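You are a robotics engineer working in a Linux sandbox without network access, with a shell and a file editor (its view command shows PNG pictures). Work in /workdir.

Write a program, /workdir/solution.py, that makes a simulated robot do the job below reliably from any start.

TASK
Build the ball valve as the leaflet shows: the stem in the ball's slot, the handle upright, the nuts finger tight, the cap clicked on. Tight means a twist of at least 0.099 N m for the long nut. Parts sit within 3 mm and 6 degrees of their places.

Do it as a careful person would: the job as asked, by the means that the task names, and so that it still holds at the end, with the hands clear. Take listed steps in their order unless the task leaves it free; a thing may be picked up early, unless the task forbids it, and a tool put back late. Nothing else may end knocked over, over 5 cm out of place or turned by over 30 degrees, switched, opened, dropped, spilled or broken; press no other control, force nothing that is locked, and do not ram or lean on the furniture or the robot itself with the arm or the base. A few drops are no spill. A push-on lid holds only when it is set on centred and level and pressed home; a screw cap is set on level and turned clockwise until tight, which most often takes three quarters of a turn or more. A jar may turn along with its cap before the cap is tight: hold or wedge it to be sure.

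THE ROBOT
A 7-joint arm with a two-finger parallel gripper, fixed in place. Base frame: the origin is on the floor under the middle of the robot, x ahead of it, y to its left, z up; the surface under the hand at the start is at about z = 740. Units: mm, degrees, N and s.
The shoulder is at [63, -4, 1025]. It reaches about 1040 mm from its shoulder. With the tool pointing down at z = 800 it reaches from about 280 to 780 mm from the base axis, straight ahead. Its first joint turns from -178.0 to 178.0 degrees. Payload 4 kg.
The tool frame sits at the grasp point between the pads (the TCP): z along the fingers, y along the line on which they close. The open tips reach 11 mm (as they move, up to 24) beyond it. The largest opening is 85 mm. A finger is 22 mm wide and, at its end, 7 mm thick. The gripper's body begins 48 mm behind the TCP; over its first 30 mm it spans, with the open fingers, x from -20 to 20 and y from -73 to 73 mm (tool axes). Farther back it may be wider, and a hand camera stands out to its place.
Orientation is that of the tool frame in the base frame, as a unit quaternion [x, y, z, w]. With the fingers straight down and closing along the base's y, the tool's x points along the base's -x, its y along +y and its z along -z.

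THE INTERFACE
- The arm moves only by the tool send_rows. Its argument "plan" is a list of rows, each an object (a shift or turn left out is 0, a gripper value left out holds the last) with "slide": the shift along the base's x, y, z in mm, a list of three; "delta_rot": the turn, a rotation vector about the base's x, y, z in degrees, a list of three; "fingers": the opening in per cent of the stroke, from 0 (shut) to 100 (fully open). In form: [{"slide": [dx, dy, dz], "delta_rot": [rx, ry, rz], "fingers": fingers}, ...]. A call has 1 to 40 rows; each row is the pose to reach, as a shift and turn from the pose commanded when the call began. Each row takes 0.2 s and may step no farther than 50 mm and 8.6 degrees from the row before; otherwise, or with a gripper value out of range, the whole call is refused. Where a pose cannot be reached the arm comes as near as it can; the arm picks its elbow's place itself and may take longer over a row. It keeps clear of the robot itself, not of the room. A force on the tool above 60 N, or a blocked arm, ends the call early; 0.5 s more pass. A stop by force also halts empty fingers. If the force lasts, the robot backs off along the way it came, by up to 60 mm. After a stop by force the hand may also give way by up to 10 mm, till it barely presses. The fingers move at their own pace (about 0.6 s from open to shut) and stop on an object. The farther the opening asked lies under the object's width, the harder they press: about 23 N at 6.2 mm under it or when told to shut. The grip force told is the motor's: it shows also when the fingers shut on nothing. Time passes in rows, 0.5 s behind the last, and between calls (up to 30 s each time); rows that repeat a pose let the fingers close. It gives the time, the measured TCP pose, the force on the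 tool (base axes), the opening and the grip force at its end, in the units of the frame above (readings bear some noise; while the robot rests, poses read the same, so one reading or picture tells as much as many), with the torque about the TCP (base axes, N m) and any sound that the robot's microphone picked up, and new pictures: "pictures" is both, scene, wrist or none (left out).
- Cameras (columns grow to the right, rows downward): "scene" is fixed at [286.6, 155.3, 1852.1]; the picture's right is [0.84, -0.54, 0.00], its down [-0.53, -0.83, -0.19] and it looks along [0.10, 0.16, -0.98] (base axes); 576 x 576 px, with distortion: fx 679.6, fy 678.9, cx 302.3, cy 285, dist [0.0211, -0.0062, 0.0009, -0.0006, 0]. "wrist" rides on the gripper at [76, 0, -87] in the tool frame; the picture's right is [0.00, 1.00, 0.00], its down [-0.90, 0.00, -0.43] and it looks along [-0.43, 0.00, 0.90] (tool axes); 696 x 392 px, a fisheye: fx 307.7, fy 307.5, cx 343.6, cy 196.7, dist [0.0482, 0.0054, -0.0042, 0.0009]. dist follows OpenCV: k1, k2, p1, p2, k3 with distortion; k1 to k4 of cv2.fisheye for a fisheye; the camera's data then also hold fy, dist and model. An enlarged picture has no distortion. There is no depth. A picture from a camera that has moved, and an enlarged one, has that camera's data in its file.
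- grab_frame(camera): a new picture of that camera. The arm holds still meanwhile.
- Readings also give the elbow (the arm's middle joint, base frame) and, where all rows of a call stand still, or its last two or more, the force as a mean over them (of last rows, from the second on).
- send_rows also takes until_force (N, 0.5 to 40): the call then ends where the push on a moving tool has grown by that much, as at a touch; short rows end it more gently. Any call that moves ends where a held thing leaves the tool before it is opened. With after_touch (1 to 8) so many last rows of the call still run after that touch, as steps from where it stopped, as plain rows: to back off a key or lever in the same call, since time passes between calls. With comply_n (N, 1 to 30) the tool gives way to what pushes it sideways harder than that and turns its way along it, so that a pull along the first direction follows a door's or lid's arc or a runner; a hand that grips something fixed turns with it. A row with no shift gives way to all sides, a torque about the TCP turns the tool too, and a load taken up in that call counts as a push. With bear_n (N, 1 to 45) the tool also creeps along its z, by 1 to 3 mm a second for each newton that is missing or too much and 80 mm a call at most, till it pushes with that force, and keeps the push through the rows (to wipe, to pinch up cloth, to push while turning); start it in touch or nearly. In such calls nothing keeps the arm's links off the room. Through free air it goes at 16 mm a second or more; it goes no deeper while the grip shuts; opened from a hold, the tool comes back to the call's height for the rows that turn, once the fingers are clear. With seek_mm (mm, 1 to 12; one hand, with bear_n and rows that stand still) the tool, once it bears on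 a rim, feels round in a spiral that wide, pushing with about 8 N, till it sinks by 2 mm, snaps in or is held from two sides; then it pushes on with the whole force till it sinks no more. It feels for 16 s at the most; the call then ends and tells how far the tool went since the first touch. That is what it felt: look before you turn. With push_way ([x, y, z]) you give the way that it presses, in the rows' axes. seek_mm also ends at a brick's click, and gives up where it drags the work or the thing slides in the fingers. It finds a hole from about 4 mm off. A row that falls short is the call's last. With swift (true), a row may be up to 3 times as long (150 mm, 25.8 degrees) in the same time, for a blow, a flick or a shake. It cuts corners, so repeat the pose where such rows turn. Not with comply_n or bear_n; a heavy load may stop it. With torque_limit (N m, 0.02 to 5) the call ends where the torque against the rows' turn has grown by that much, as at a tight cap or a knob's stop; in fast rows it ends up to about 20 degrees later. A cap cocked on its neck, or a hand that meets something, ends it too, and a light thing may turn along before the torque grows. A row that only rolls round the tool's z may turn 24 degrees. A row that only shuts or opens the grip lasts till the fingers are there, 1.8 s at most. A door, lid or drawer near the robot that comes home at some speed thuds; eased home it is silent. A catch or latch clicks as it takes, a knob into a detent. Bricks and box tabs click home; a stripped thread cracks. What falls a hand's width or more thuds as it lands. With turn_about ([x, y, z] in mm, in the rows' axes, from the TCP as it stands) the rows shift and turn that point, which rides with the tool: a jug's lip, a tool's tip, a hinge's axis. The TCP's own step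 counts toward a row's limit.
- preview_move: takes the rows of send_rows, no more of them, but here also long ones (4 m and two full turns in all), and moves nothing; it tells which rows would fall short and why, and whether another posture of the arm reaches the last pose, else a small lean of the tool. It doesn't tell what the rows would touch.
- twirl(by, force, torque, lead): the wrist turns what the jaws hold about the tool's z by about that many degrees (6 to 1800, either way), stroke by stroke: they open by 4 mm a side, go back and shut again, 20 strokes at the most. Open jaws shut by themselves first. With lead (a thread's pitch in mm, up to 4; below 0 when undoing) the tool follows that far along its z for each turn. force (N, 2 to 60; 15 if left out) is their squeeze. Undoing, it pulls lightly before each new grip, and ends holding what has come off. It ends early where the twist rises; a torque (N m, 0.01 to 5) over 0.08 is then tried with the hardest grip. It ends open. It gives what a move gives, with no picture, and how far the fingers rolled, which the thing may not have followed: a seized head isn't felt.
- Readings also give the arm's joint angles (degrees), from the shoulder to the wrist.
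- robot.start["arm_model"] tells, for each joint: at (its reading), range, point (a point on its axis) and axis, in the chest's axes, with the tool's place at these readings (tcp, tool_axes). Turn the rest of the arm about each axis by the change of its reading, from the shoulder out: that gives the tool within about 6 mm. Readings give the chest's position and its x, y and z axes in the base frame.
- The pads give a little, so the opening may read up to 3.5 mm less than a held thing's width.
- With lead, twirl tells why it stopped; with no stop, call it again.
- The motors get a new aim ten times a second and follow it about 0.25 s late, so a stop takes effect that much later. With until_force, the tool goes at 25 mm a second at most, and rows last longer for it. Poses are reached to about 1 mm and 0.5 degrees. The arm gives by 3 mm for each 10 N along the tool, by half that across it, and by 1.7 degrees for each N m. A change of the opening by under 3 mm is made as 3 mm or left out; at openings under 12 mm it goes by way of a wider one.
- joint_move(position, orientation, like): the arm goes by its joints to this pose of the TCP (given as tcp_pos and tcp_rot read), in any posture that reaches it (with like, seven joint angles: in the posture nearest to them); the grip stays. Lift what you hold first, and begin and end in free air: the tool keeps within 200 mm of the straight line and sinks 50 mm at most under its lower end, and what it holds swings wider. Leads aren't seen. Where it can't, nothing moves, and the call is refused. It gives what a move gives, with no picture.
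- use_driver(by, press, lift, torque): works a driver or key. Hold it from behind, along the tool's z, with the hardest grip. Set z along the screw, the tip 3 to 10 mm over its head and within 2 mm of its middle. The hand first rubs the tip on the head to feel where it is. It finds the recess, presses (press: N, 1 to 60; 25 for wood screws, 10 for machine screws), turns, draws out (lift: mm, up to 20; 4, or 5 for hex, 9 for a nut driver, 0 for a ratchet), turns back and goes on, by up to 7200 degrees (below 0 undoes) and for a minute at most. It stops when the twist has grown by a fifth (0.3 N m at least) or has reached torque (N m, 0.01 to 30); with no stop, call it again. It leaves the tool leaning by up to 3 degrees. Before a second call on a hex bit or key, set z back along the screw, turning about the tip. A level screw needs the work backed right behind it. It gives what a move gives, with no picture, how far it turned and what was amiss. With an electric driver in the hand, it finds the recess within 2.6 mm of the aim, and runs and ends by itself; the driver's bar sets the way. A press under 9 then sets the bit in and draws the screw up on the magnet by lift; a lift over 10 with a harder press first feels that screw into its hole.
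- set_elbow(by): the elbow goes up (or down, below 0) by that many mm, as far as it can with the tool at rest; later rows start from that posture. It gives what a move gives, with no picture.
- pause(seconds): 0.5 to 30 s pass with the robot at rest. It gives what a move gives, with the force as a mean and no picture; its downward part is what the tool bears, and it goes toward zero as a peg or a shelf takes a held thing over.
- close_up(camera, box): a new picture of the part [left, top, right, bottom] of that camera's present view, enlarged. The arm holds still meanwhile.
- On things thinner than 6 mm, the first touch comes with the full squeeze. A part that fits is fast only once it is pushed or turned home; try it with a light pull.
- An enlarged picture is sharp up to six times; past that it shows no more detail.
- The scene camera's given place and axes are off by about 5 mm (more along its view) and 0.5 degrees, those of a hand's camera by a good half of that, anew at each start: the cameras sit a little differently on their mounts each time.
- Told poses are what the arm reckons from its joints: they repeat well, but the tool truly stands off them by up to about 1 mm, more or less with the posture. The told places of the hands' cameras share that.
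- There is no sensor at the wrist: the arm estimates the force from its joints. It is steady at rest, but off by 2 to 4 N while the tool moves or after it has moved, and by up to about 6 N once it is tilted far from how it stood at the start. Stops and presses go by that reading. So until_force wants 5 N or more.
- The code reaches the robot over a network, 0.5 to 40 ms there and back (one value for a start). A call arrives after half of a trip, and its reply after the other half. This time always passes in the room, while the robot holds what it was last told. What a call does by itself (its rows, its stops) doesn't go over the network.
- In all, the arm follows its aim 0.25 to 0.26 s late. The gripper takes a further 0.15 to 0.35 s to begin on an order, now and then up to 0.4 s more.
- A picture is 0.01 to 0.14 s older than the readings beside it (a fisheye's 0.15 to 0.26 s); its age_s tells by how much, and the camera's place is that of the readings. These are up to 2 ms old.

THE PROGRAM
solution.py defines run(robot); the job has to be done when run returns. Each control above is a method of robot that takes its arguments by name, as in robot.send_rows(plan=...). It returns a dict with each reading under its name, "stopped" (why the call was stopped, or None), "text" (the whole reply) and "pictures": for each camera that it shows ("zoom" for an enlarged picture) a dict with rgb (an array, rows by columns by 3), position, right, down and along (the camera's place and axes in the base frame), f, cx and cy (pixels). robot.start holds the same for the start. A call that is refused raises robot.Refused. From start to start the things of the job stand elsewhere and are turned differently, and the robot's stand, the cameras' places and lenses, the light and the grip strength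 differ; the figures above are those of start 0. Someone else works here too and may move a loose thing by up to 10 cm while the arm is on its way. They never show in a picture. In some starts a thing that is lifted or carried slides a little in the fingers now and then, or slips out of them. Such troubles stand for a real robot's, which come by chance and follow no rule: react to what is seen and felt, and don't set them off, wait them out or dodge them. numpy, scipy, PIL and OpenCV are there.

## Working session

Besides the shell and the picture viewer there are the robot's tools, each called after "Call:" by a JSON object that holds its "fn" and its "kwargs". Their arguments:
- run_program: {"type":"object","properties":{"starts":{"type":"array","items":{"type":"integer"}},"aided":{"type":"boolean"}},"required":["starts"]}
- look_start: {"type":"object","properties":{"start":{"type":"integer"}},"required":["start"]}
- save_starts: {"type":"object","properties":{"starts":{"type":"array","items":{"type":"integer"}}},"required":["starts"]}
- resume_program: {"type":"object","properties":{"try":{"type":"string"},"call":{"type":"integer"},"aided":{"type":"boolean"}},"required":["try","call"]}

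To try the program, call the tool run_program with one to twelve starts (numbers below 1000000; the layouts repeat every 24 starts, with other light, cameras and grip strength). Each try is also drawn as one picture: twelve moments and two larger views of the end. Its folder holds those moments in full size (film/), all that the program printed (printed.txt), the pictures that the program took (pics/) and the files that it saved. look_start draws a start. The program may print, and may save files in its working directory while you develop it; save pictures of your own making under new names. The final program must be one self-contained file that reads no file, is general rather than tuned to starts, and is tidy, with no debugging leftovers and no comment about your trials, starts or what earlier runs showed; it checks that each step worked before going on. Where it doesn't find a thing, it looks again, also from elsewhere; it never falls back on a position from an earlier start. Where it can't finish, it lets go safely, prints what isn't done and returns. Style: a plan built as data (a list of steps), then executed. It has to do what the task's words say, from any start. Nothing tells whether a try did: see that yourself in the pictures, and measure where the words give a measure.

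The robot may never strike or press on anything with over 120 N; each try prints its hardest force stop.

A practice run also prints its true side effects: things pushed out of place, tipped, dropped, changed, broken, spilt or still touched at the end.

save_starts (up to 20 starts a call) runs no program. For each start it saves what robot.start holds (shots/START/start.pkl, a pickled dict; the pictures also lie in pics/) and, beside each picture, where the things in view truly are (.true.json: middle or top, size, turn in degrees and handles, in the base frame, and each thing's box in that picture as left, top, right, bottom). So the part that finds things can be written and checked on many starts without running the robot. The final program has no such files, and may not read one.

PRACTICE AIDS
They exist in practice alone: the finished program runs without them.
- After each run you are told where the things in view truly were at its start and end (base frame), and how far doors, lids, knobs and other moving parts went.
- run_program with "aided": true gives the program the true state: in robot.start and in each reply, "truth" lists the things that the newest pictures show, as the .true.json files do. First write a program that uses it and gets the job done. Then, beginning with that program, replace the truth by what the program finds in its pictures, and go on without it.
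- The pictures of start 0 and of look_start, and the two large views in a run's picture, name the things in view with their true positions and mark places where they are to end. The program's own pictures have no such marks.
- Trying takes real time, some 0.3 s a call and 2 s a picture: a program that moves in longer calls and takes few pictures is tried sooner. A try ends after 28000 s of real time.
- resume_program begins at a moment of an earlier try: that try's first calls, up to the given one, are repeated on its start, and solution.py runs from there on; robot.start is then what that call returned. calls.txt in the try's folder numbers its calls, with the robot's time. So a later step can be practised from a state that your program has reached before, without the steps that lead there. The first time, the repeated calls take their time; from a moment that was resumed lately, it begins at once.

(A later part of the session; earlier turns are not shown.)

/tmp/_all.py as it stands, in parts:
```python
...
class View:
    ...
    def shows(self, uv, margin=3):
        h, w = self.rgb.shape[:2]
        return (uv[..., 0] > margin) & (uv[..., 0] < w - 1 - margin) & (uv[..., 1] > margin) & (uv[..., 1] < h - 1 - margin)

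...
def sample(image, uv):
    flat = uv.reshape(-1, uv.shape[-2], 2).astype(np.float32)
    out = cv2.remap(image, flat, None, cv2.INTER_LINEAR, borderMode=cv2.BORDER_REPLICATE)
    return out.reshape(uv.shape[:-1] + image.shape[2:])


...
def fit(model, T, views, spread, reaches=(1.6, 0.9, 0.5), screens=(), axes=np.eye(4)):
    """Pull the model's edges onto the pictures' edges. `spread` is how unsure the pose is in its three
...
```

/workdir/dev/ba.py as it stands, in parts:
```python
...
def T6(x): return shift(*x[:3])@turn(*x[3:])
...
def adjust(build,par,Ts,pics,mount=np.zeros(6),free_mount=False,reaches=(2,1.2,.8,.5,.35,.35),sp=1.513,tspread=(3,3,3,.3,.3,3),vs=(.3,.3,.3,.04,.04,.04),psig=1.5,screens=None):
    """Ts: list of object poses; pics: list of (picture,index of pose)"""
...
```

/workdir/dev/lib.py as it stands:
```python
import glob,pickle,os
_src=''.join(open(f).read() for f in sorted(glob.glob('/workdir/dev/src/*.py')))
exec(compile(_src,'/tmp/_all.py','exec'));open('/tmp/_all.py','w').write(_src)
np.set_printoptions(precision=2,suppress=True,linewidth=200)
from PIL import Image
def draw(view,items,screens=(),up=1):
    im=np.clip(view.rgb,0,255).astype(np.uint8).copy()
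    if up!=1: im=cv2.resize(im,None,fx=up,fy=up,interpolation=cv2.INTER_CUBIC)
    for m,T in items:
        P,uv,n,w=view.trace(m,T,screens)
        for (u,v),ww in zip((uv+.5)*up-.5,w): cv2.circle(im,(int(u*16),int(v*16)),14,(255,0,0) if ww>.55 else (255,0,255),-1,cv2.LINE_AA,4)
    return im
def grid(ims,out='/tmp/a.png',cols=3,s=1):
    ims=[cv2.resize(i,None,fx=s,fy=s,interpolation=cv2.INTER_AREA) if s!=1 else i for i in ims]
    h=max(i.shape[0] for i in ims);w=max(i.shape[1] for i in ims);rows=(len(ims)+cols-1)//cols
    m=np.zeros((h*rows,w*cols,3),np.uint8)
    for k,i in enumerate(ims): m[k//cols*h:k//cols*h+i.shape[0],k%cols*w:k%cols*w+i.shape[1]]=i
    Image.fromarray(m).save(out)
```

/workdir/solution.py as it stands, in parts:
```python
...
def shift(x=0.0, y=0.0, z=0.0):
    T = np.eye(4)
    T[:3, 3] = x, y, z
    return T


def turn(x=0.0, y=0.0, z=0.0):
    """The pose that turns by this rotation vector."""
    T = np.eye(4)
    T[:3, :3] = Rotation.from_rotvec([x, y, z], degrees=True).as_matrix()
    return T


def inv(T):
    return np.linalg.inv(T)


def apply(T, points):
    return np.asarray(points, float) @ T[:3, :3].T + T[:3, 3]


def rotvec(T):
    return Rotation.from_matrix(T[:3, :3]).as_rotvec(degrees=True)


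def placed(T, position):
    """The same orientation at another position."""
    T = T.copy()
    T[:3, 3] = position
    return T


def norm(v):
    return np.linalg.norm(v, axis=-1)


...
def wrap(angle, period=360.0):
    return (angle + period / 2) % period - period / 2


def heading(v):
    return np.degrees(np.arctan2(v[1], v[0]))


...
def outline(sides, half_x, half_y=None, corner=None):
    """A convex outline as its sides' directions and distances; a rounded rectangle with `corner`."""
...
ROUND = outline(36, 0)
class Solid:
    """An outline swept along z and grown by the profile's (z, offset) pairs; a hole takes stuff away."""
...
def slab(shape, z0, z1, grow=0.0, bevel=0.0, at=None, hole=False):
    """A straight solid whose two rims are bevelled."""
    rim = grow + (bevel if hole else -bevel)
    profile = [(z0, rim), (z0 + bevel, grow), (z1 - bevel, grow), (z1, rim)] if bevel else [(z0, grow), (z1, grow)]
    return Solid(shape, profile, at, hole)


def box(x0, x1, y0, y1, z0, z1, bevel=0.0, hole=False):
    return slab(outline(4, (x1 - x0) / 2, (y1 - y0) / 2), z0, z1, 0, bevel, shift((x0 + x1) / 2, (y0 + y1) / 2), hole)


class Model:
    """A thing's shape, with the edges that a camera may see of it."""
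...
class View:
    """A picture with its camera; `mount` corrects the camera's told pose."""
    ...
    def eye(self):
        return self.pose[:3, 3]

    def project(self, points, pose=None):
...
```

View /tmp/a.png

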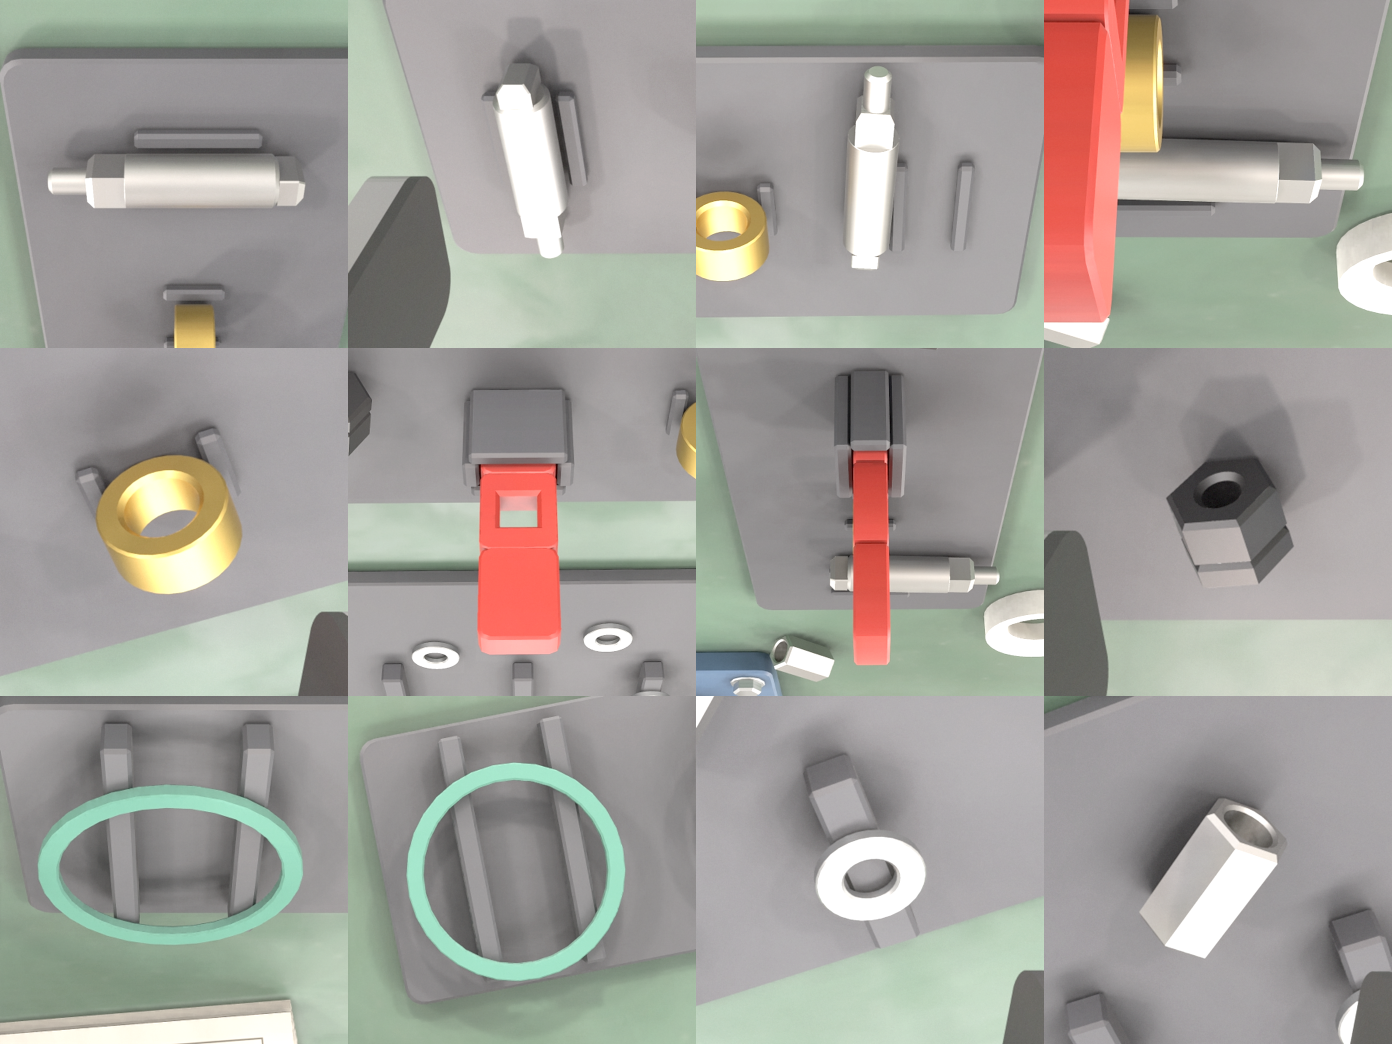

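```bash
cd /workdir/dev; cat > src/b_models.py <<'E'


# ---------------------------------------------------------------- the things (z along each part's axis)

STUDS = [(-29.0, 29.0), (29.0, 29.0), (-29.0, -29.0), (29.0, -29.0)]
FRONTWARD = turn(x=90)     # lays a part's z toward the front of the fixture, and its y upright
FIXTURE = Model([
    slab(outline(16, 76, 58, 6.4), 0, 9.6, 0, 0.6),
    slab(outline(16, 40, 40, 12), 28.9, 37.8, 0, 0.8),
    *[Solid(ROUND, [(37, 3.74), (92, 3.74), (92.2, 3.95), (108.7, 3.95), (111, 2.95)], shift(x, y)) for x, y in STUDS],
    *[slab(ROUND, 9, 10.5, 7.24, at=shift(x, y)) for x in (-65.1, 65.1) for y in (-47.1, 47.1)],
    *[box(x - 18, x + 18, -16, 16, 9, 28.1) for x in (-34, 34)],
    Solid(ROUND, [(37, 24.6), (42.9, 24.6), (43.9, 23.6)]),
    Solid(ROUND, [(20, 12.33), (39.84, 12.33), (39.85, 21.25), (42.9, 21.25), (43.9, 22.25)], hole=True),
], 2.0)
SEAL = Model([slab(ROUND, -1.35, 1.35, 29.45), slab(ROUND, -1.35, 1.35, 24.93, hole=True)], 2.0)
SEAT = Model([slab(ROUND, -5.45, 5.45, 20.9, 0.5),
              Solid(ROUND, [(-5.45, 12.35), (1.5, 12.35), (1.51, 13.5), (5.45, 17.9)], hole=True)], 1.5)
LATITUDES = np.linspace(-1, 1, 13) * np.arcsin(15.8 / 20.7)
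BALL = Model([Solid(ROUND, 20.7 * np.stack([np.sin(LATITUDES), np.cos(LATITUDES)], 1)),
              slab(ROUND, -15.8, 15.8, 12.4, hole=True), box(-4, 4, -25, -16.6, -16, 16, hole=True)], 1.5)
BODY = Model([
    slab(ROUND, -21.8, 21.8, 29.8),
    *[slab(ROUND, 14, 23.8, 8.2, 0.5, shift(x, y)) for x, y in STUDS],
    *[slab(outline(4, 5.6, 8.2), 14, 23.8, 0, 0.5, turn(z=45 + 90 * k) @ shift(35.4)) for k in range(4)],
    slab(ROUND, 20, 46, 12.45, 0.7, FRONTWARD),
    slab(ROUND, -21.8, 21.8, 24.9, 1, hole=True),
    slab(ROUND, 20, 46, 6.4, 0.8, FRONTWARD, hole=True),
    *[slab(ROUND, 14, 23.8, 4.55, 0.5, shift(x, y), hole=True) for x, y in STUDS],
], 1.5)
END = Model([
    slab(ROUND, -14.7, -8, 24.6), slab(outline(16, 40, 40, 12), -8.5, 0.4, 0, 0.8), slab(ROUND, -1, 14.7, 18.9, 0.8),
    slab(ROUND, -14.7, 14.7, 13.85, 0.6, hole=True),
    *[slab(ROUND, -8.5, 0.4, 4.4, 0.5, shift(x, y), hole=True) for x, y in STUDS],
], 1.5)
STEM = Model([
    Solid(outline(4, 3.4, 4.65), [(-28.1, -1.2), (-26.6, 0), (-22.3, 0)]),
    Solid(ROUND, [(-22.3, 5.3), (-21.6, 6.02), (11.2, 6.02)]),
    Solid(outline(4, 4.28), [(11.2, 0), (18.35, 0), (19.65, -1)]),
    Solid(ROUND, [(19.65, 2.9), (27.3, 2.9), (28.1, 2.1)]),
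], 0.7)
RING = Model([slab(ROUND, -5.07, 5.07, 11, 0.5), slab(ROUND, -5.07, 5.07, 6.37, 0.8, hole=True)], 0.8)
HANDLE = Model([slab(outline(8, 9.2, 34.65, 1.5), -4.1, 4.1, 0, 0.8), slab(outline(4, 4.54), -4.1, 4.1, 0, 1, hole=True)])
CAP = Model([Solid(outline(6, 8), [(-7.45, -0.6), (-6.85, 0), (1.15, 0), (1.85, -0.7), (2.55, 0), (6.65, 0), (7.45, -0.8)], turn(z=30)),
             Solid(ROUND, [(-7.45, 4.05), (-6.65, 3.25), (1.5, 3.25)], hole=True)], 0.7)
WASHER = Model([slab(ROUND, -1, 1, 8.7, 0.3), slab(ROUND, -1, 1, 4.35, 0.5, hole=True)], 0.7)
NUT = Model([slab(outline(6, 6.5), -12, 12, 0, 0.7, turn(z=30)), slab(ROUND, -12, 12, 4.4, 0.9, hole=True)], 0.7)
E
cat > src/d_arm.py <<'E'


# ---------------------------------------------------------------- the arm

STROKE = 85.0
UP = np.array([0.0, 0.0, 1.0])


def hand(yaw, tilt=0.0, position=(0, 0, 0)):
    """The tool pointing down, its camera looking along `yaw`, its fingers leaning that way by `tilt`."""
    return shift(*position) @ turn(z=yaw) @ turn(y=180 - tilt)


def hand_yaw(T):
    return heading(T[:3, 1]) - 90


def fingertip(opening):
    """How far the fingertips reach beyond the TCP."""
    return np.sqrt(57.5 ** 2 - (opening / 2 - 5.6) ** 2) - 33.0


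class Arm:
    """Moves the tool and takes the hand camera's pictures. `aim` is the pose last commanded."""

    def __init__(self, robot):
        self.robot = robot
        self.state = robot.start
        self.aim = self.pose
        self.mount = np.eye(4)
        self.wide = robot.start['pictures']['wrist']
        self.camera = inv(self.pose) @ View(self.wide).told
        self.hub = robot.start['chest position'] + robot.start['arm_model']['point'][0] @ np.array(robot.start['chest axes'])

    @property
    def pose(self):
        T = shift(*self.state['tcp_pos'])
        T[:3, :3] = Rotation.from_quat(self.state['tcp_rot']).as_matrix()
        return T

    @property
    def opening(self):
        return self.state['opening']

    @property
    def force(self):
        return np.array(self.state['wrist_force'])

    def roll(self, T):
        """The last joint's angle that this pose takes with the elbow straight up."""
        return wrap(180 + hand_yaw(T) - heading(T[:3, 3] - self.hub))

    def swing(self, T):
        """The turn about the vertical that leads to T without winding the last joint past its end."""
        now, joint = self.aim, self.state['joint angles'][6]
        wound = joint + wrap(self.roll(now) - joint)
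        goal = min(self.roll(T) + np.array([-360, 0, 360]), key=lambda a: abs(a - wound) + 16 * max(abs(a) - 175, 0))
        return goal - wound + wrap(heading(T[:3, 3] - self.hub) - heading(now[:3, 3] - self.hub))

    @staticmethod
    def between(A, B, step=45.0, swing=None):
        """Poses from A to B, a row apart."""
        swing = wrap(hand_yaw(B) - hand_yaw(A)) if swing is None else swing
        rest = rotvec(turn(z=-swing) @ B @ inv(A))
        way = B[:3, 3] - A[:3, 3]
        n = int(max(1, np.ceil(norm(way) / step), np.ceil((abs(swing) + norm(rest)) / 8)))
        return [placed(turn(z=swing * k / n) @ turn(*rest * k / n) @ A, A[:3, 3] + way * k / n) for k in range(1, n + 1)]

    def rows(self, poses, opening=None):
        rows = [{'slide': (T[:3, 3] - self.aim[:3, 3]).tolist(), 'delta_rot': rotvec(T @ inv(self.aim)).tolist()} for T in poses]
        return rows if opening is None else [dict(row, fingers=float(np.clip(opening / STROKE * 100, 0, 100))) for row in rows]

    def follow(self, poses, opening=None, **options):
        """Go through these poses. Returns why the arm stopped short, or None."""
        while poses:
            turned = np.cumsum([norm(rotvec(b @ inv(a))) for a, b in zip([self.aim] + poses, poses)])
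            n = min(40, int((turned < 170).sum()))
            self.state = self.robot.send_rows(plan=self.rows(poses[:n], opening), **options)
            if self.state['stopped'] or 'out of reach' in self.state['text']:
                self.aim = self.pose
                return self.state['stopped'] or 'out of reach'
            self.aim, poses = poses[n - 1], poses[n:]
        return None

    def go(self, T, opening=None, step=45.0, **options):
        return self.follow(self.between(self.aim, T, step), opening, **options)

    def move(self, way, opening=None, step=45.0, **options):
        return self.go(shift(*way) @ self.aim, opening, step, **options)

    def grip(self, opening):
        self.follow([self.aim], opening)

    def travel(self, T, height, opening=None):
        """Up to `height`, across, and down to T."""
        A, B = (placed(P, [*P[:2, 3], max(height, P[2, 3])]) for P in (self.aim, T))
        poses = self.between(self.aim, A) + self.between(A, B, swing=self.swing(T)) + self.between(B, T) + [T]
        stopped = self.follow(poses, opening)
        self.aim = placed(self.aim, 0.7 * self.aim[:3, 3] + 0.3 * self.pose[:3, 3])
        return stopped

    def look(self, point, half):
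        """An enlarged picture of what lies within `half` mm of the point."""
        lens, pose = View(self.wide), self.pose @ self.camera
        u, v = lens.project(point, pose @ self.mount)
        height, width = lens.rgb.shape[:2]
        size = np.clip(half / norm(point - pose[:3, 3]) * self.wide['f'], width / 14, height / 2 - 1)
        u, v = np.clip(u, size, width - size), np.clip(v, size, height - size)
        reply = self.robot.close_up(camera='wrist', box=[float(c) for c in (u - size, v - size, u + size, v + size)])
        return View(reply['pictures']['zoom'], self.mount)

    def viewing(self, point, distance, yaw, tilt):
        """The tool pose that has the point on the camera's axis."""
        T = hand(yaw, tilt)
        return placed(T, point - apply(T @ self.camera, [0, 0, distance]))
E
cat > e5.py <<'E'


import pickle,os
def run(robot):
    np.set_printoptions(precision=2,suppress=True)
    print(os.getcwd(),os.path.exists('/workdir/dev/m13.pkl'))
    a=Arm(robot);D={};tr={}
    for t in robot.start['truth']: tr.setdefault(t['name'],[]).append(t)
    l=tr['ball valve leaflet'][0];h=np.array(tr['wing handle'][0]['centre'])
    yaw=min((-45,-90,-135),key=lambda y:abs(wrap(y-l['yaw'],180)));S=shift(h[0],h[1],740)@turn(z=yaw)@shift(-260.5,100)
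    print(l,S[:3,3]);D['S']=S
    def shot(name,X,y,tilt,dist,half):
        X=apply(S,X);T=a.viewing(X,dist,yaw+90+y,tilt);s=a.travel(T,930)
        print(name,s,(a.pose[:3,3]-T[:3,3]).round(2),a.state['joint angles'],a.state['elbow'])
        z=dict(a.look(X,half).data);z['tool']=a.pose;D.setdefault(name,[]).append(z)
    for y,tilt in ((0,0),(90,0),(180,0),(270,0),(180,-25),(180,20)): shot('fix',[0,0,50],y,tilt,240,85)
    for X in ([-215,60,10],[235,65,10],[235,-100,10]):
        for y,tilt in ((180,-25.5),(90,10),(180,15)): shot('tray',X,y,tilt,300,125)
    for x in (-270,0,270):
        for y in (-110,110): 
            shot('survey',[x,y,0],180,-25.5,400,190)
            z=dict(robot.grab_frame(camera='wrist')['pictures']['wrist']);D.setdefault('wide',[]).append(z)
    pickle.dump(D,open('geo.pkl','wb'))
E
cat src/*.py e5.py > ../solution.py; python3 -c "
import time;t=time.time()
exec(open('../solution.py').read());print(time.time()-t,[len(m.points) for m in (FIXTURE,SEAL,SEAT,BALL,BODY,END,STEM,RING,HANDLE,CAP,WASHER,NUT)])"
```

```text
0.3349888324737549 [9224, 432, 1188, 2586, 7368, 4288, 2828, 1440, 960, 1284, 684, 1908]
```

Call:
{"fn": "run_program", "kwargs": {"starts": [0,14], "aided": true}}

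```text
start 0: the program crashed; ended at 0 s after 0 calls; force stops 0; side effects: none; picture: runs/008_start0/film.png
truly, at the start (base frame, mm): body seal middle [358.0, 597.0, 755.0], turned -47.0 degrees; body seal middle [299.0, 658.0, 755.0], turned -47.0 degrees; ball seat middle [316.0, 405.0, 746.0], turned 109.0 degrees; ball seat middle [294.0, 495.0, 745.0], turned -65.0 degrees; slotted ball middle [218.0, 387.0, 756.0], turned -95.0 degrees; centre body middle [361.0, 214.0, 763.0], turned -112.0 degrees; upper valve end middle [99.0, 509.0, 755.0], turned -144.0 degrees; stud washer middle [601.0, 357.0, 747.0], turned -44.0 degrees; stud washer middle [629.0, 332.0, 755.0], turned -45.0 degrees; stud washer middle [650.0, 255.0, 747.0], turned -40.0 degrees; stud washer middle [616.0, 289.0, 747.0], turned -15.0 degrees; valve stem middle [472.0, 250.0, 752.0], turned -45.0 degrees; gland ring middle [512.0, 216.0, 757.0], turned -45.0 degrees; wing handle middle [549.0, 180.0, 781.0], turned -45.0 degrees; long nut middle [778.0, 226.0, 746.0], turned -43.0 degrees; long nut middle [536.0, 469.0, 746.0], turned 174.0 degrees
truly, at the end (base frame, mm): body seal middle [358.0, 597.0, 755.0], turned -47.0 degrees; body seal middle [299.0, 658.0, 755.0], turned -47.0 degrees; ball seat middle [316.0, 405.0, 746.0], turned 109.0 degrees; ball seat middle [294.0, 495.0, 745.0], turned -65.0 degrees; slotted ball middle [218.0, 387.0, 756.0], turned -95.0 degrees; centre body middle [361.0, 214.0, 763.0], turned -112.0 degrees; upper valve end middle [99.0, 509.0, 755.0], turned -144.0 degrees; stud washer middle [601.0, 357.0, 747.0], turned -44.0 degrees; stud washer middle [629.0, 332.0, 755.0], turned -45.0 degrees; stud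 washer middle [650.0, 255.0, 747.0], turned -40.0 degrees; stud washer middle [616.0, 289.0, 747.0], turned -15.0 degrees; valve stem middle [472.0, 250.0, 752.0], turned -45.0 degrees; gland ring middle [512.0, 216.0, 757.0], turned -45.0 degrees; wing handle middle [549.0, 180.0, 781.0], turned -45.0 degrees; long nut middle [778.0, 226.0, 746.0], turned -43.0 degrees; long nut middle [536.0, 469.0, 746.0], turned 174.0 degrees
/workdir/runs/008_start0 True
Traceback (most recent call last):
  File "solution.py", line 474, in run
    l=tr['ball valve leaflet'][0];h=np.array(tr['wing handle'][0]['centre'])
      ~~^^^^^^^^^^^^^^^^^^^^^^
KeyError: 'ball valve leaflet'

start 14: the program crashed; ended at 0 s after 0 calls; force stops 0; side effects: none; picture: runs/008_start14/film.png
truly, at the start (base frame, mm): body seal middle [353.0, 673.0, 755.0], turned -45.0 degrees; body seal middle [298.0, 728.0, 755.0], turned -45.0 degrees; ball seat middle [355.0, 409.0, 746.0], turned -126.0 degrees; ball seat middle [255.0, 617.0, 745.0], turned -78.0 degrees; slotted ball middle [108.0, 694.0, 756.0], turned 144.0 degrees; centre body middle [250.0, 452.0, 763.0], turned 20.0 degrees; upper valve end middle [159.0, 574.0, 755.0], turned 63.0 degrees; stud washer middle [594.0, 386.0, 747.0], turned -45.0 degrees; stud washer middle [616.0, 348.0, 747.0], turned -30.0 degrees; stud washer middle [654.0, 369.0, 752.0], turned -48.0 degrees; stud washer middle [675.0, 328.0, 747.0], turned -35.0 degrees; valve stem middle [474.0, 321.0, 752.0], turned -45.0 degrees; gland ring middle [512.0, 287.0, 757.0], turned -45.0 degrees; wing handle middle [549.0, 250.0, 781.0], turned -45.0 degrees; long nut middle [613.0, 152.0, 746.0], turned -48.0 degrees; long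 nut middle [327.0, 312.0, 746.0], turned 145.0 degrees
truly, at the end (base frame, mm): body seal middle [353.0, 673.0, 755.0], turned -45.0 degrees; body seal middle [298.0, 728.0, 755.0], turned -45.0 degrees; ball seat middle [355.0, 409.0, 746.0], turned -126.0 degrees; ball seat middle [255.0, 617.0, 745.0], turned -78.0 degrees; slotted ball middle [108.0, 694.0, 756.0], turned 144.0 degrees; centre body middle [250.0, 452.0, 763.0], turned 20.0 degrees; upper valve end middle [159.0, 574.0, 755.0], turned 63.0 degrees; stud washer middle [594.0, 386.0, 747.0], turned -45.0 degrees; stud washer middle [616.0, 348.0, 747.0], turned -30.0 degrees; stud washer middle [654.0, 369.0, 752.0], turned -48.0 degrees; stud washer middle [675.0, 328.0, 747.0], turned -35.0 degrees; valve stem middle [474.0, 321.0, 752.0], turned -45.0 degrees; gland ring middle [512.0, 287.0, 757.0], turned -45.0 degrees; wing handle middle [549.0, 250.0, 781.0], turned -45.0 degrees; long nut middle [613.0, 152.0, 746.0], turned -48.0 degrees; long nut middle [327.0, 312.0, 746.0], turned 145.0 degrees
/workdir/runs/008_start14 True
Traceback (most recent call last):
  File "solution.py", line 474, in run
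    l=tr['ball valve leaflet'][0];h=np.array(tr['wing handle'][0]['centre'])
      ~~^^^^^^^^^^^^^^^^^^^^^^
KeyError: 'ball valve leaflet'
```

```bash
cd /workdir/dev; sed -i "s/l=tr\['ball valve leaflet'\]\[0\]/l=tr['wing handle'][0]/" e5.py; cat src/*.py e5.py > ../solution.py
```

```text
(no output)
```

Call:
{"fn": "run_program", "kwargs": {"starts": [0,14], "aided": true}}

```text
start 0: the program ran to its end; ended at 72 s after 49 calls; force stops 0; side effects: none; picture: runs/009_start0/film.png
truly, at the start (base frame, mm): body seal middle [358.0, 597.0, 755.0], turned -47.0 degrees; body seal middle [299.0, 658.0, 755.0], turned -47.0 degrees; ball seat middle [316.0, 405.0, 746.0], turned 109.0 degrees; ball seat middle [294.0, 495.0, 745.0], turned -65.0 degrees; slotted ball middle [218.0, 387.0, 756.0], turned -95.0 degrees; centre body middle [361.0, 214.0, 763.0], turned -112.0 degrees; upper valve end middle [99.0, 509.0, 755.0], turned -144.0 degrees; stud washer middle [601.0, 357.0, 747.0], turned -44.0 degrees; stud washer middle [629.0, 332.0, 755.0], turned -45.0 degrees; stud washer middle [650.0, 255.0, 747.0], turned -40.0 degrees; stud washer middle [616.0, 289.0, 747.0], turned -15.0 degrees; valve stem middle [472.0, 250.0, 752.0], turned -45.0 degrees; gland ring middle [512.0, 216.0, 757.0], turned -45.0 degrees; wing handle middle [549.0, 180.0, 781.0], turned -45.0 degrees; long nut middle [778.0, 226.0, 746.0], turned -43.0 degrees; long nut middle [536.0, 469.0, 746.0], turned 174.0 degrees
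truly, at the end (base frame, mm): body seal middle [358.0, 597.0, 755.0], turned -47.0 degrees; body seal middle [299.0, 658.0, 755.0], turned -47.0 degrees; ball seat middle [316.0, 405.0, 746.0], turned 109.0 degrees; ball seat middle [294.0, 495.0, 745.0], turned -65.0 degrees; slotted ball middle [218.0, 387.0, 756.0], turned -95.0 degrees; centre body middle [361.0, 214.0, 763.0], turned -112.0 degrees; upper valve end middle [99.0, 509.0, 755.0], turned -144.0 degrees; stud washer middle [601.0, 357.0, 747.0], turned -44.0 degrees; stud washer middle [629.0, 332.0, 755.0], turned -45.0 degrees; stud washer middle [650.0, 255.0, 747.0], turned -40.0 degrees; stud washer middle [616.0, 289.0, 747.0], turned -15.0 degrees; valve stem middle [472.0, 250.0, 752.0], turned -45.0 degrees; gland ring middle [512.0, 216.0, 757.0], turned -45.0 degrees; wing handle middle [549.0, 180.0, 781.0], turned -45.0 degrees; long nut middle [778.0, 226.0, 746.0], turned -43.0 degrees; long nut middle [536.0, 469.0, 746.0], turned 174.0 degrees
/workdir/runs/009_start0 True
{'name': 'wing handle', 'centre': [549.0, 180.0, 781.0], 'size': [18.0, 69.0, 8.0], 'yaw': -45.0, 'tilt': 90, 'foot_top_z': [746.0, 815.0]} [435.51 434.91 740.  ]
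fix None [-0.39 -0.48  0.37] [41.1, 39.1, -14.8, 75.3, 10.0, 66.8, 168.4] [262.9, 169.0, 1352.1]
fix None [ 0.16  0.21 -0.23] [69.9, 47.9, 49.4, 70.1, -35.2, 77.0, -67.6] [175.2, 294.0, 1303.1]
fix None [ 0.07 -0.15 -0.23] [61.8, 47.0, 28.5, 62.1, -21.2, 75.6, 9.0] [211.9, 269.7, 1309.0]
fix None [ 0.13 -0.63  0.27] [55.7, 41.9, 8.0, 68.5, -5.8, 70.0, 87.4] [223.2, 230.0, 1337.9]
fix None [-0.09 -0.11  0.31] [70.9, 26.2, 28.0, 107.2, -25.1, 25.9, 17.4] [127.0, 176.1, 1401.0]
fix out of reach [ -9.36 -10.08  27.45] [49.2, 70.6, 15.1, 6.9, -15.1, 116.6, -2.7] [324.0, 297.0, 1162.9]
tray None [-0.72  0.41  0.28] [87.8, 38.3, 24.9, 80.4, -7.0, 40.8, -21.3] [76.0, 262.0, 1353.0]
tray None [-0.05  0.57 -0.48] [67.4, 54.3, 33.1, 48.5, -36.6, 83.0, -86.7] [198.0, 315.1, 1268.2]
tray out of reach [ -6.82 -89.48  15.67] [57.3, 72.2, 29.1, 2.3, -40.5, 108.4, -76.4] [282.0, 334.8, 1150.2]
tray None [0.04 0.38 0.28] [29.9, 34.3, 11.5, 85.5, -25.7, 39.6, 40.3] [269.1, 113.9, 1372.1]
tray out of reach [-11.68   4.03   7.82] [20.9, 71.7, 32.0, 2.6, -36.3, 109.3, -54.7] [435.9, 137.2, 1154.0]
tray out of reach [ -21.75 -122.62   16.37] [21.0, 71.8, 32.7, 2.2, -37.0, 109.5, -53.5] [435.9, 138.1, 1153.0]
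tray None [0.41 0.55 0.28] [19.5, 17.6, 8.2, 113.7, -31.7, 31.0, 57.5] [182.1, 38.0, 1426.2]
tray None [-0.41  0.   -0.68] [28.4, 45.7, 38.3, 69.3, -33.9, 82.3, -34.9] [331.0, 139.2, 1316.1]
tray None [-0.08  0.16  0.07] [33.8, 60.9, 21.4, 33.2, -12.8, 101.9, 23.2] [370.2, 200.0, 1227.0]
survey None [-0.91  0.4  -0.12] [93.9, 19.2, 4.0, 91.9, 20.6, 52.3, -55.8] [55.8, 139.0, 1421.9]
survey None [ 0.23 -0.67 -0.42] [77.2, 43.8, 3.5, 49.8, 10.8, 64.7, -33.0] [130.0, 283.0, 1328.0]
survey None [-0.13 -0.18 -0.02] [55.6, 2.5, 3.1, 113.2, 4.5, 39.3, -10.5] [75.1, 12.0, 1445.2]
survey None [-0.19 -0.45 -0.12] [52.7, 30.8, 5.7, 73.4, -2.1, 50.7, -2.7] [194.9, 169.0, 1386.1]
survey None [ 0.15 -0.16  0.28] [9.0, 12.2, 1.8, 101.7, -21.3, 47.8, 49.4] [148.8, 9.1, 1436.1]
survey None [ 0.09  0.67 -0.02] [23.7, 37.6, 5.2, 61.4, -15.9, 58.9, 30.2] [298.1, 98.9, 1357.9]

start 14: the program ran to its end; ended at 70 s after 49 calls; force stops 0; side effects: none; picture: runs/009_start14/film.png
truly, at the start (base frame, mm): body seal middle [353.0, 673.0, 755.0], turned -45.0 degrees; body seal middle [298.0, 728.0, 755.0], turned -45.0 degrees; ball seat middle [355.0, 409.0, 746.0], turned -126.0 degrees; ball seat middle [255.0, 617.0, 745.0], turned -78.0 degrees; slotted ball middle [108.0, 694.0, 756.0], turned 144.0 degrees; centre body middle [250.0, 452.0, 763.0], turned 20.0 degrees; upper valve end middle [159.0, 574.0, 755.0], turned 63.0 degrees; stud washer middle [594.0, 386.0, 747.0], turned -45.0 degrees; stud washer middle [616.0, 348.0, 747.0], turned -30.0 degrees; stud washer middle [654.0, 369.0, 752.0], turned -48.0 degrees; stud washer middle [675.0, 328.0, 747.0], turned -35.0 degrees; valve stem middle [474.0, 321.0, 752.0], turned -45.0 degrees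; gland ring middle [512.0, 287.0, 757.0], turned -45.0 degrees; wing handle middle [549.0, 250.0, 781.0], turned -45.0 degrees; long nut middle [613.0, 152.0, 746.0], turned -48.0 degrees; long nut middle [327.0, 312.0, 746.0], turned 145.0 degrees
truly, at the end (base frame, mm): body seal middle [353.0, 673.0, 755.0], turned -45.0 degrees; body seal middle [298.0, 728.0, 755.0], turned -45.0 degrees; ball seat middle [355.0, 409.0, 746.0], turned -126.0 degrees; ball seat middle [255.0, 617.0, 745.0], turned -78.0 degrees; slotted ball middle [108.0, 694.0, 756.0], turned 144.0 degrees; centre body middle [250.0, 452.0, 763.0], turned 20.0 degrees; upper valve end middle [159.0, 574.0, 755.0], turned 63.0 degrees; stud washer middle [594.0, 386.0, 747.0], turned -45.0 degrees; stud washer middle [616.0, 348.0, 747.0], turned -30.0 degrees; stud washer middle [654.0, 369.0, 752.0], turned -48.0 degrees; stud washer middle [675.0, 328.0, 747.0], turned -35.0 degrees; valve stem middle [474.0, 321.0, 752.0], turned -45.0 degrees; gland ring middle [512.0, 287.0, 757.0], turned -45.0 degrees; wing handle middle [549.0, 250.0, 781.0], turned -45.0 degrees; long nut middle [613.0, 152.0, 746.0], turned -48.0 degrees; long nut middle [327.0, 312.0, 746.0], turned 145.0 degrees
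/workdir/runs/009_start14 True
{'name': 'wing handle', 'centre': [549.0, 250.0, 781.0], 'size': [18.0, 69.0, 8.0], 'yaw': -45.0, 'tilt': 90, 'foot_top_z': [746.0, 815.0]} [435.51 504.91 740.  ]
fix None [ 0.15 -0.04 -0.21] [49.4, 46.4, -9.1, 60.2, 6.6, 73.9, 167.4] [261.9, 227.0, 1316.0]
fix None [-0.38 -0.75 -0.31] [68.6, 54.1, 47.0, 54.7, -36.6, 83.7, -76.6] [192.0, 317.1, 1267.8]
fix None [ 0.43  0.02 -0.11] [63.0, 56.1, 31.4, 43.3, -25.5, 85.4, 2.9] [225.1, 310.0, 1256.9]
fix None [-0.44  0.23  0.39] [61.6, 50.5, 15.3, 51.8, -12.0, 78.7, 85.7] [220.1, 283.9, 1290.9]
fix None [-0.1   0.09  0.14] [78.8, 33.7, 35.0, 96.6, -29.6, 32.1, 14.5] [112.0, 231.0, 1372.9]
fix out of reach [-21.4  -21.71  26.89] [54.2, 68.7, 23.6, 10.4, -23.3, 108.0, -5.2] [294.1, 315.0, 1175.8]
tray None [-0.42  0.35  0.11] [91.6, 48.9, 35.6, 63.0, -18.8, 51.2, -18.2] [56.9, 319.9, 1299.0]
tray out of reach [-39.02  15.07  11.31] [69.9, 71.7, 39.3, 1.9, -32.3, 104.5, -69.4] [203.9, 373.9, 1152.9]
tray out of reach [ -48.31 -112.35   18.72] [69.5, 71.9, 39.1, 1.2, -32.6, 104.6, -68.7] [207.0, 374.0, 1152.1]
tray None [-0.75 -0.59  0.81] [32.3, 37.9, 4.9, 78.1, -15.4, 40.5, 25.8] [282.1, 134.0, 1356.0]
tray out of reach [-26.45  10.93  10.01] [29.1, 71.5, 24.9, 2.3, -24.1, 105.7, -45.6] [412.1, 189.9, 1156.0]
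tray out of reach [ -36.54 -115.48   17.42] [29.5, 70.7, 24.7, 4.6, -24.1, 104.3, -44.1] [409.1, 190.9, 1161.1]
tray None [ 0.02 -0.32  0.61] [24.1, 19.9, 1.3, 110.0, -20.9, 27.7, 38.7] [192.8, 54.2, 1419.9]
tray None [-0.38  0.   -0.39] [30.6, 46.4, 30.0, 64.3, -29.6, 81.6, -45.9] [328.0, 150.9, 1311.9]
tray out of reach [ -1.67 -13.11  16.12] [32.4, 71.0, 17.3, 6.2, -15.0, 117.4, 5.8] [399.0, 208.9, 1160.0]
survey None [-0.24 -0.57 -0.69] [96.1, 28.2, 8.3, 78.3, 16.5, 56.2, -51.5] [44.1, 199.2, 1395.0]
survey None [-0.3  -0.03 -0.09] [78.0, 60.7, 4.9, 15.1, 8.6, 82.3, -30.8] [142.2, 357.9, 1230.0]
survey None [ 0.05 -0.35  0.01] [61.9, 9.9, 3.0, 104.9, 8.1, 40.6, -19.0] [99.0, 62.0, 1439.1]
survey None [ 0.18  0.19 -0.09] [55.7, 38.7, 3.7, 59.6, 1.3, 56.5, -8.7] [213.0, 214.9, 1352.8]
survey None [-0.17 -0.33 -0.19] [14.6, 14.2, -3.6, 99.4, -15.2, 44.5, 36.0] [161.1, 21.0, 1433.0]
survey None [-0.14 -0.2  -0.39] [27.9, 42.0, 1.2, 53.5, -9.9, 60.5, 21.0] [312.1, 127.1, 1337.0]
```

```bash
cd /workdir/dev; cp ../runs/009_start0/geo.pkl geo0.pkl; cp ../runs/009_start14/geo.pkl geo14.pkl; cat > t5.py <<'E'
from ba import *
def ortho(v,S,x0,x1,y0,y1,z,s):
    X,Y=np.meshgrid(np.arange(x0,x1,1/s),np.arange(y1,y0,-1/s));P=apply(S,np.dstack([X,Y,np.full_like(X,z)]))
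    uv=v.project(P);return sample(v.rgb,uv),v.shows(uv)
if __name__=='__main__':
  ims=[]
  for n in (0,14):
    D=pickle.load(open(f'geo{n}.pkl','rb'));vs=[View(z) for z in D['fix']]
    T,a=fit(FIXTURE,D['S'],vs[:1],(8,8,5,.1,.1,5),(10,6,3,2,1));print(a)
    M,P,m,TT,views,dv=adjust(lambda p:FIXTURE.solids,{},[T],[(z,0) for z in D['fix']],free_mount=True,sp=2.5,reaches=(4,2,1,.5,.35),tspread=(3,3,3,.01,.01,3))
    print(dv.round(2));S=TT[0];pickle.dump((m,S),open(f'm{n}.pkl','wb'))
    acc=0;wt=1e-9
    for z in D['survey']:
        v=View(z,T6(m));im,ok=ortho(v,S,-460,460,-270,290,6,1.5);c=apply(inv(S),v.eye)
        X,Y=np.meshgrid(np.arange(-460,460,1/1.5),np.arange(290,-270,-1/1.5));w=ok*np.exp(-np.hypot(X-c[0],Y-c[1])/4)
        acc=acc+im*w[...,None].astype(float);wt=wt*0+wt+w if not np.isscalar(wt) else w+1e-200
    ims.append((acc/wt[...,None]).astype(np.uint8))
  grid(ims,cols=1,s=.9)
E
python3 t5.py
```

```text
0.7367763337305883

mount [-2.36  0.79 -0.01 -0.24  0.88 -1.  ] [0.3  0.32 0.62 0.03 0.07 0.13]
pose [434.8  434.85 740.72] [ -0.02  -0.1  -43.97]
agree [0.64 0.33 0.33 0.65 0.26 0.27]
[[ 0.29 -0.41  0.39  0.04 -0.05 -0.04]
 [ 0.42 -0.14  0.27  0.02  0.06  0.01]
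 [ 0.08  0.01 -0.87 -0.03  0.03  0.01]
 [-0.14  0.6   0.8  -0.03 -0.05 -0.03]
 [-0.41 -0.1  -0.11 -0.    0.01  0.03]
 [-0.25  0.05 -0.49 -0.    0.    0.01]]
0.7287851657003533

mount [-0.77  0.44  4.36  0.16  0.06 -0.08] [0.22 0.31 0.66 0.02 0.04 0.1 ]
pose [435.66 505.15 739.6 ] [  0.06  -0.08 -45.14]
agree [0.74 0.72 0.68 0.7  0.74 0.7 ]
[[-0.18  0.09 -0.29 -0.03 -0.    0.  ]
 [ 0.23  0.02  0.17 -0.01  0.01  0.01]
 [-0.08 -0.1  -0.09  0.01 -0.   -0.01]
 [ 0.09 -0.07  0.26 -0.    0.01 -0.01]
 [-0.32 -0.17  0.13  0.03 -0.02  0.01]
 [ 0.26  0.24 -0.15  0.01  0.01  0.01]]
```

View /tmp/a.png

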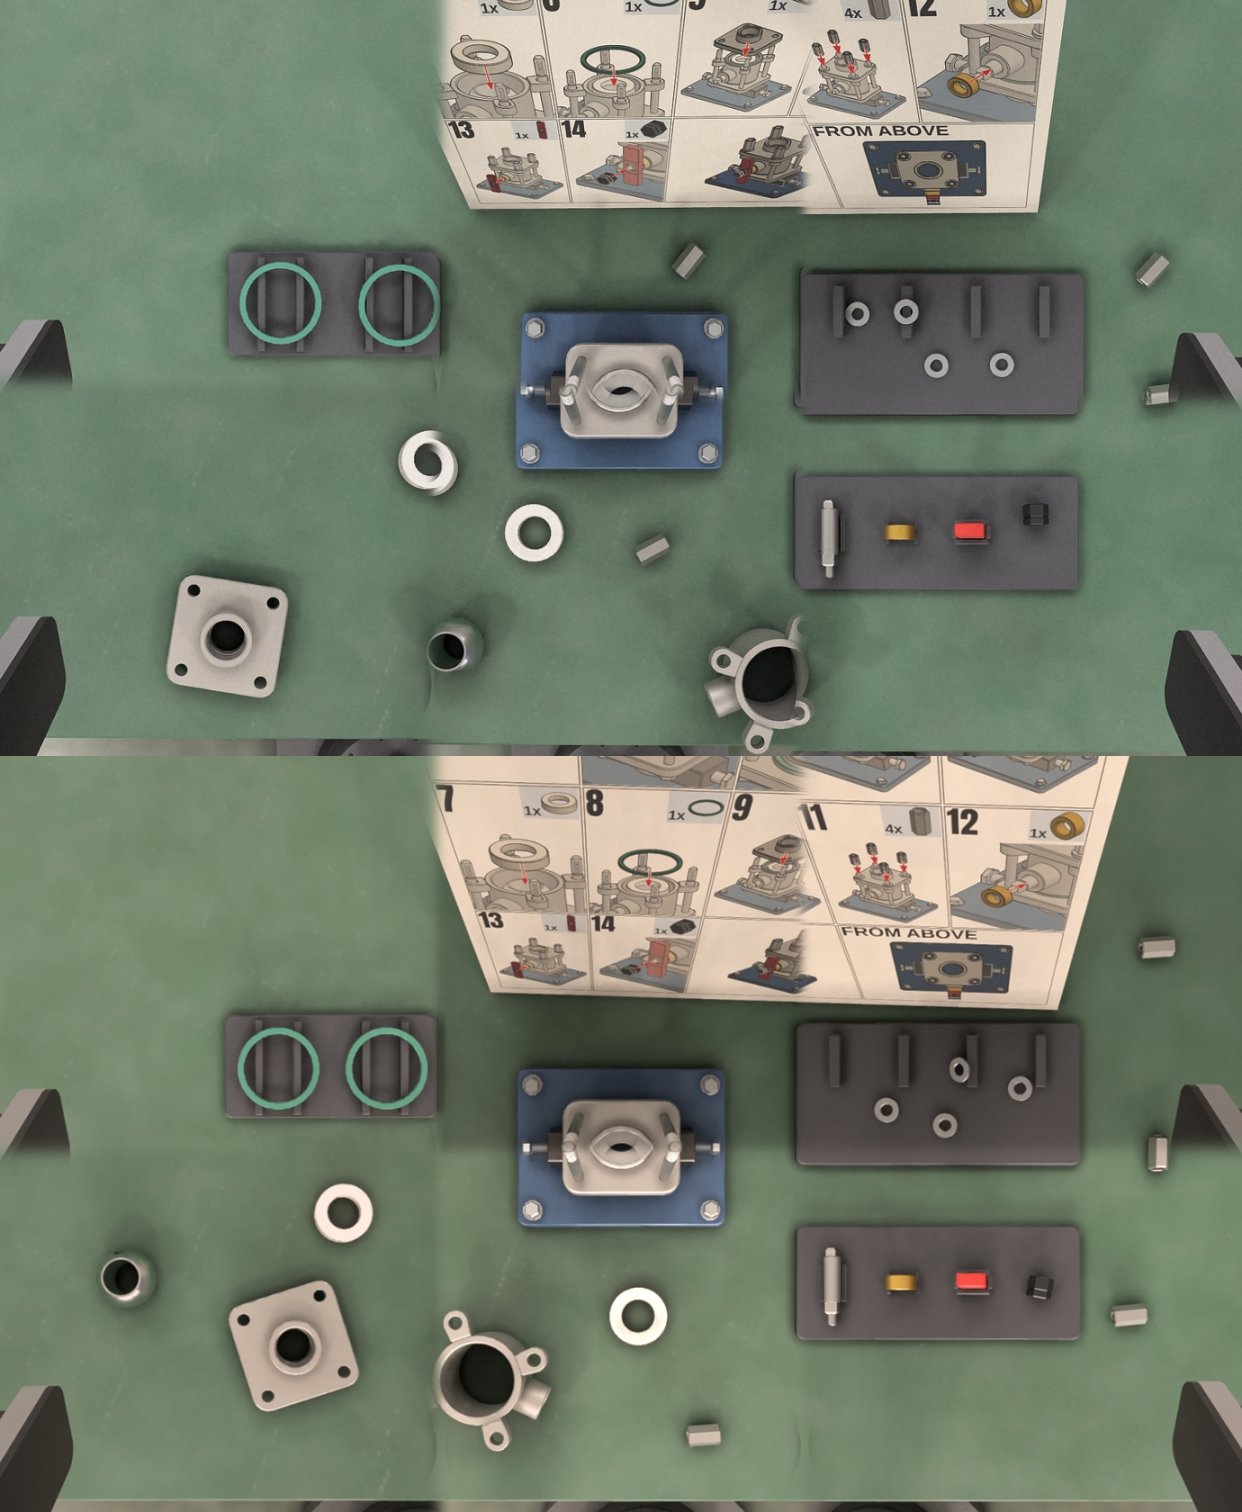

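```bash
cd /workdir/dev; cat > t6.py <<'E'
from ba import *
from t5 import ortho
import time
def calibrate(views,F):
    marks=np.array([(x,y,z) for x,y in STUDS for z in (38,110)]+[(x,y,10) for x in(-76,76) for y in(-58,58)])
    seen=[]
    for v in views:
        T,a=fit(FIXTURE,F,[v],(8,8,6,.5,.5,3),(9,6,3.5,2,1,.5));print(round(a,2),end=' ')
        seen.append(v.project(apply(T,marks)))
    def res(x):
        m=T6(x[:6]);G=F@T6(x[6:12]);r=[x[:6]/[2,2,3,.3,.3,.3],x[6:12]/[20,20,1,.1,.1,5]]
        for i,(v,uv) in enumerate(zip(views,seen)):
            d=x[12+6*i:18+6*i];r+=[d/[.3,.3,.3,.04,.04,.04],(v.project(apply(G,marks),v.told@m@T6(d))-uv).ravel()/.4]
        return np.concatenate(r)
    s=least_squares(res,np.zeros(12+6*len(views)));x=s.x
    print('\n',x[:6],np.sqrt(np.diag(np.linalg.inv(s.jac.T@s.jac)))[:6],s.cost,(F@T6(x[6:12]))[:3,3],rotvec(F@T6(x[6:12])))
    return x[:6],F@T6(x[6:12])
ims=[]
for n in (0,14):
    D=pickle.load(open(f'geo{n}.pkl','rb'));vs=[View(z) for z in D['fix']]
    t=time.time();calibrate(vs[:4],D['S']);print(time.time()-t);calibrate([vs[0],vs[2],vs[4]],D['S']);m,S=calibrate(vs,D['S']);pickle.dump((m,S),open(f'm{n}.pkl','wb'))
    if n==0: continue
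    for k,(x0,x1,y0,y1) in ((0,(-310,-120,10,110)),(3,(120,350,-25,105)),(6,(120,350,-150,-45))):
        im,_=ortho(View(D['tray'][k],T6(m)),S,x0,x1,y0,y1,5.5,4);im=np.clip((im/255)**.7*300,0,255).astype(np.uint8).copy()
        for x in range(x0,x1,10): cv2.line(im,((x-x0)*4,0),((x-x0)*4,8 if x%50 else 20),(255,255,0)); x%50 or cv2.putText(im,str(x),((x-x0)*4,30),0,.4,(255,255,0))
        for y in range(y0//10*10,y1,10): cv2.line(im,(0,(y1-y)*4),(8 if y%50 else 20,(y1-y)*4),(255,255,0)); y%50 or cv2.putText(im,str(y),(20,(y1-y)*4),0,.4,(255,255,0))
        ims.append(im)
grid(ims,cols=1)
E
python3 t6.py
```

```text
0.75 0.72 0.69 0.72 
 [ 0.79  1.5   1.54 -0.05  0.23  0.07] [0.53 0.43 0.86 0.03 0.13 0.26] 3.8308156060344793 [435.03 435.81 739.99] [  0.09  -0.01 -45.15]
1.8100171089172363
0.75 0.69 0.74 
 [ 0.51  1.57  1.25 -0.06  0.28 -0.06] [0.27 0.3  0.68 0.03 0.05 0.13] 2.502050148254475 [435.1  435.73 740.42] [  0.1   -0.01 -44.99]
0.75 0.72 0.69 0.72 0.74 0.71 
 [ 0.4   1.73  1.19 -0.05  0.29 -0.06] [0.21 0.26 0.5  0.02 0.04 0.09] 15.986007395096486 [435.08 435.62 740.22] [  0.07  -0.01 -44.99]
0.74 0.72 0.67 0.7 
 [-0.57  0.62  3.74  0.13  0.01  0.03] [0.53 0.43 0.86 0.03 0.13 0.26] 4.3098976022223 [435.63 505.14 740.31] [  0.03  -0.07 -45.26]
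1.7309362888336182
0.74 0.67 0.72 
 [-0.96  0.41  3.9   0.13  0.05 -0.06] [0.27 0.3  0.67 0.03 0.05 0.13] 2.83012406151541 [435.53 504.96 739.97] [  0.01  -0.07 -45.16]
0.74 0.72 0.67 0.7 0.72 0.7 
 [-0.78  0.34  4.42  0.14  0.06 -0.07] [0.22 0.27 0.55 0.02 0.05 0.1 ] 7.661442664656295 [435.61 505.1  739.55] [  0.02  -0.07 -45.14]
```

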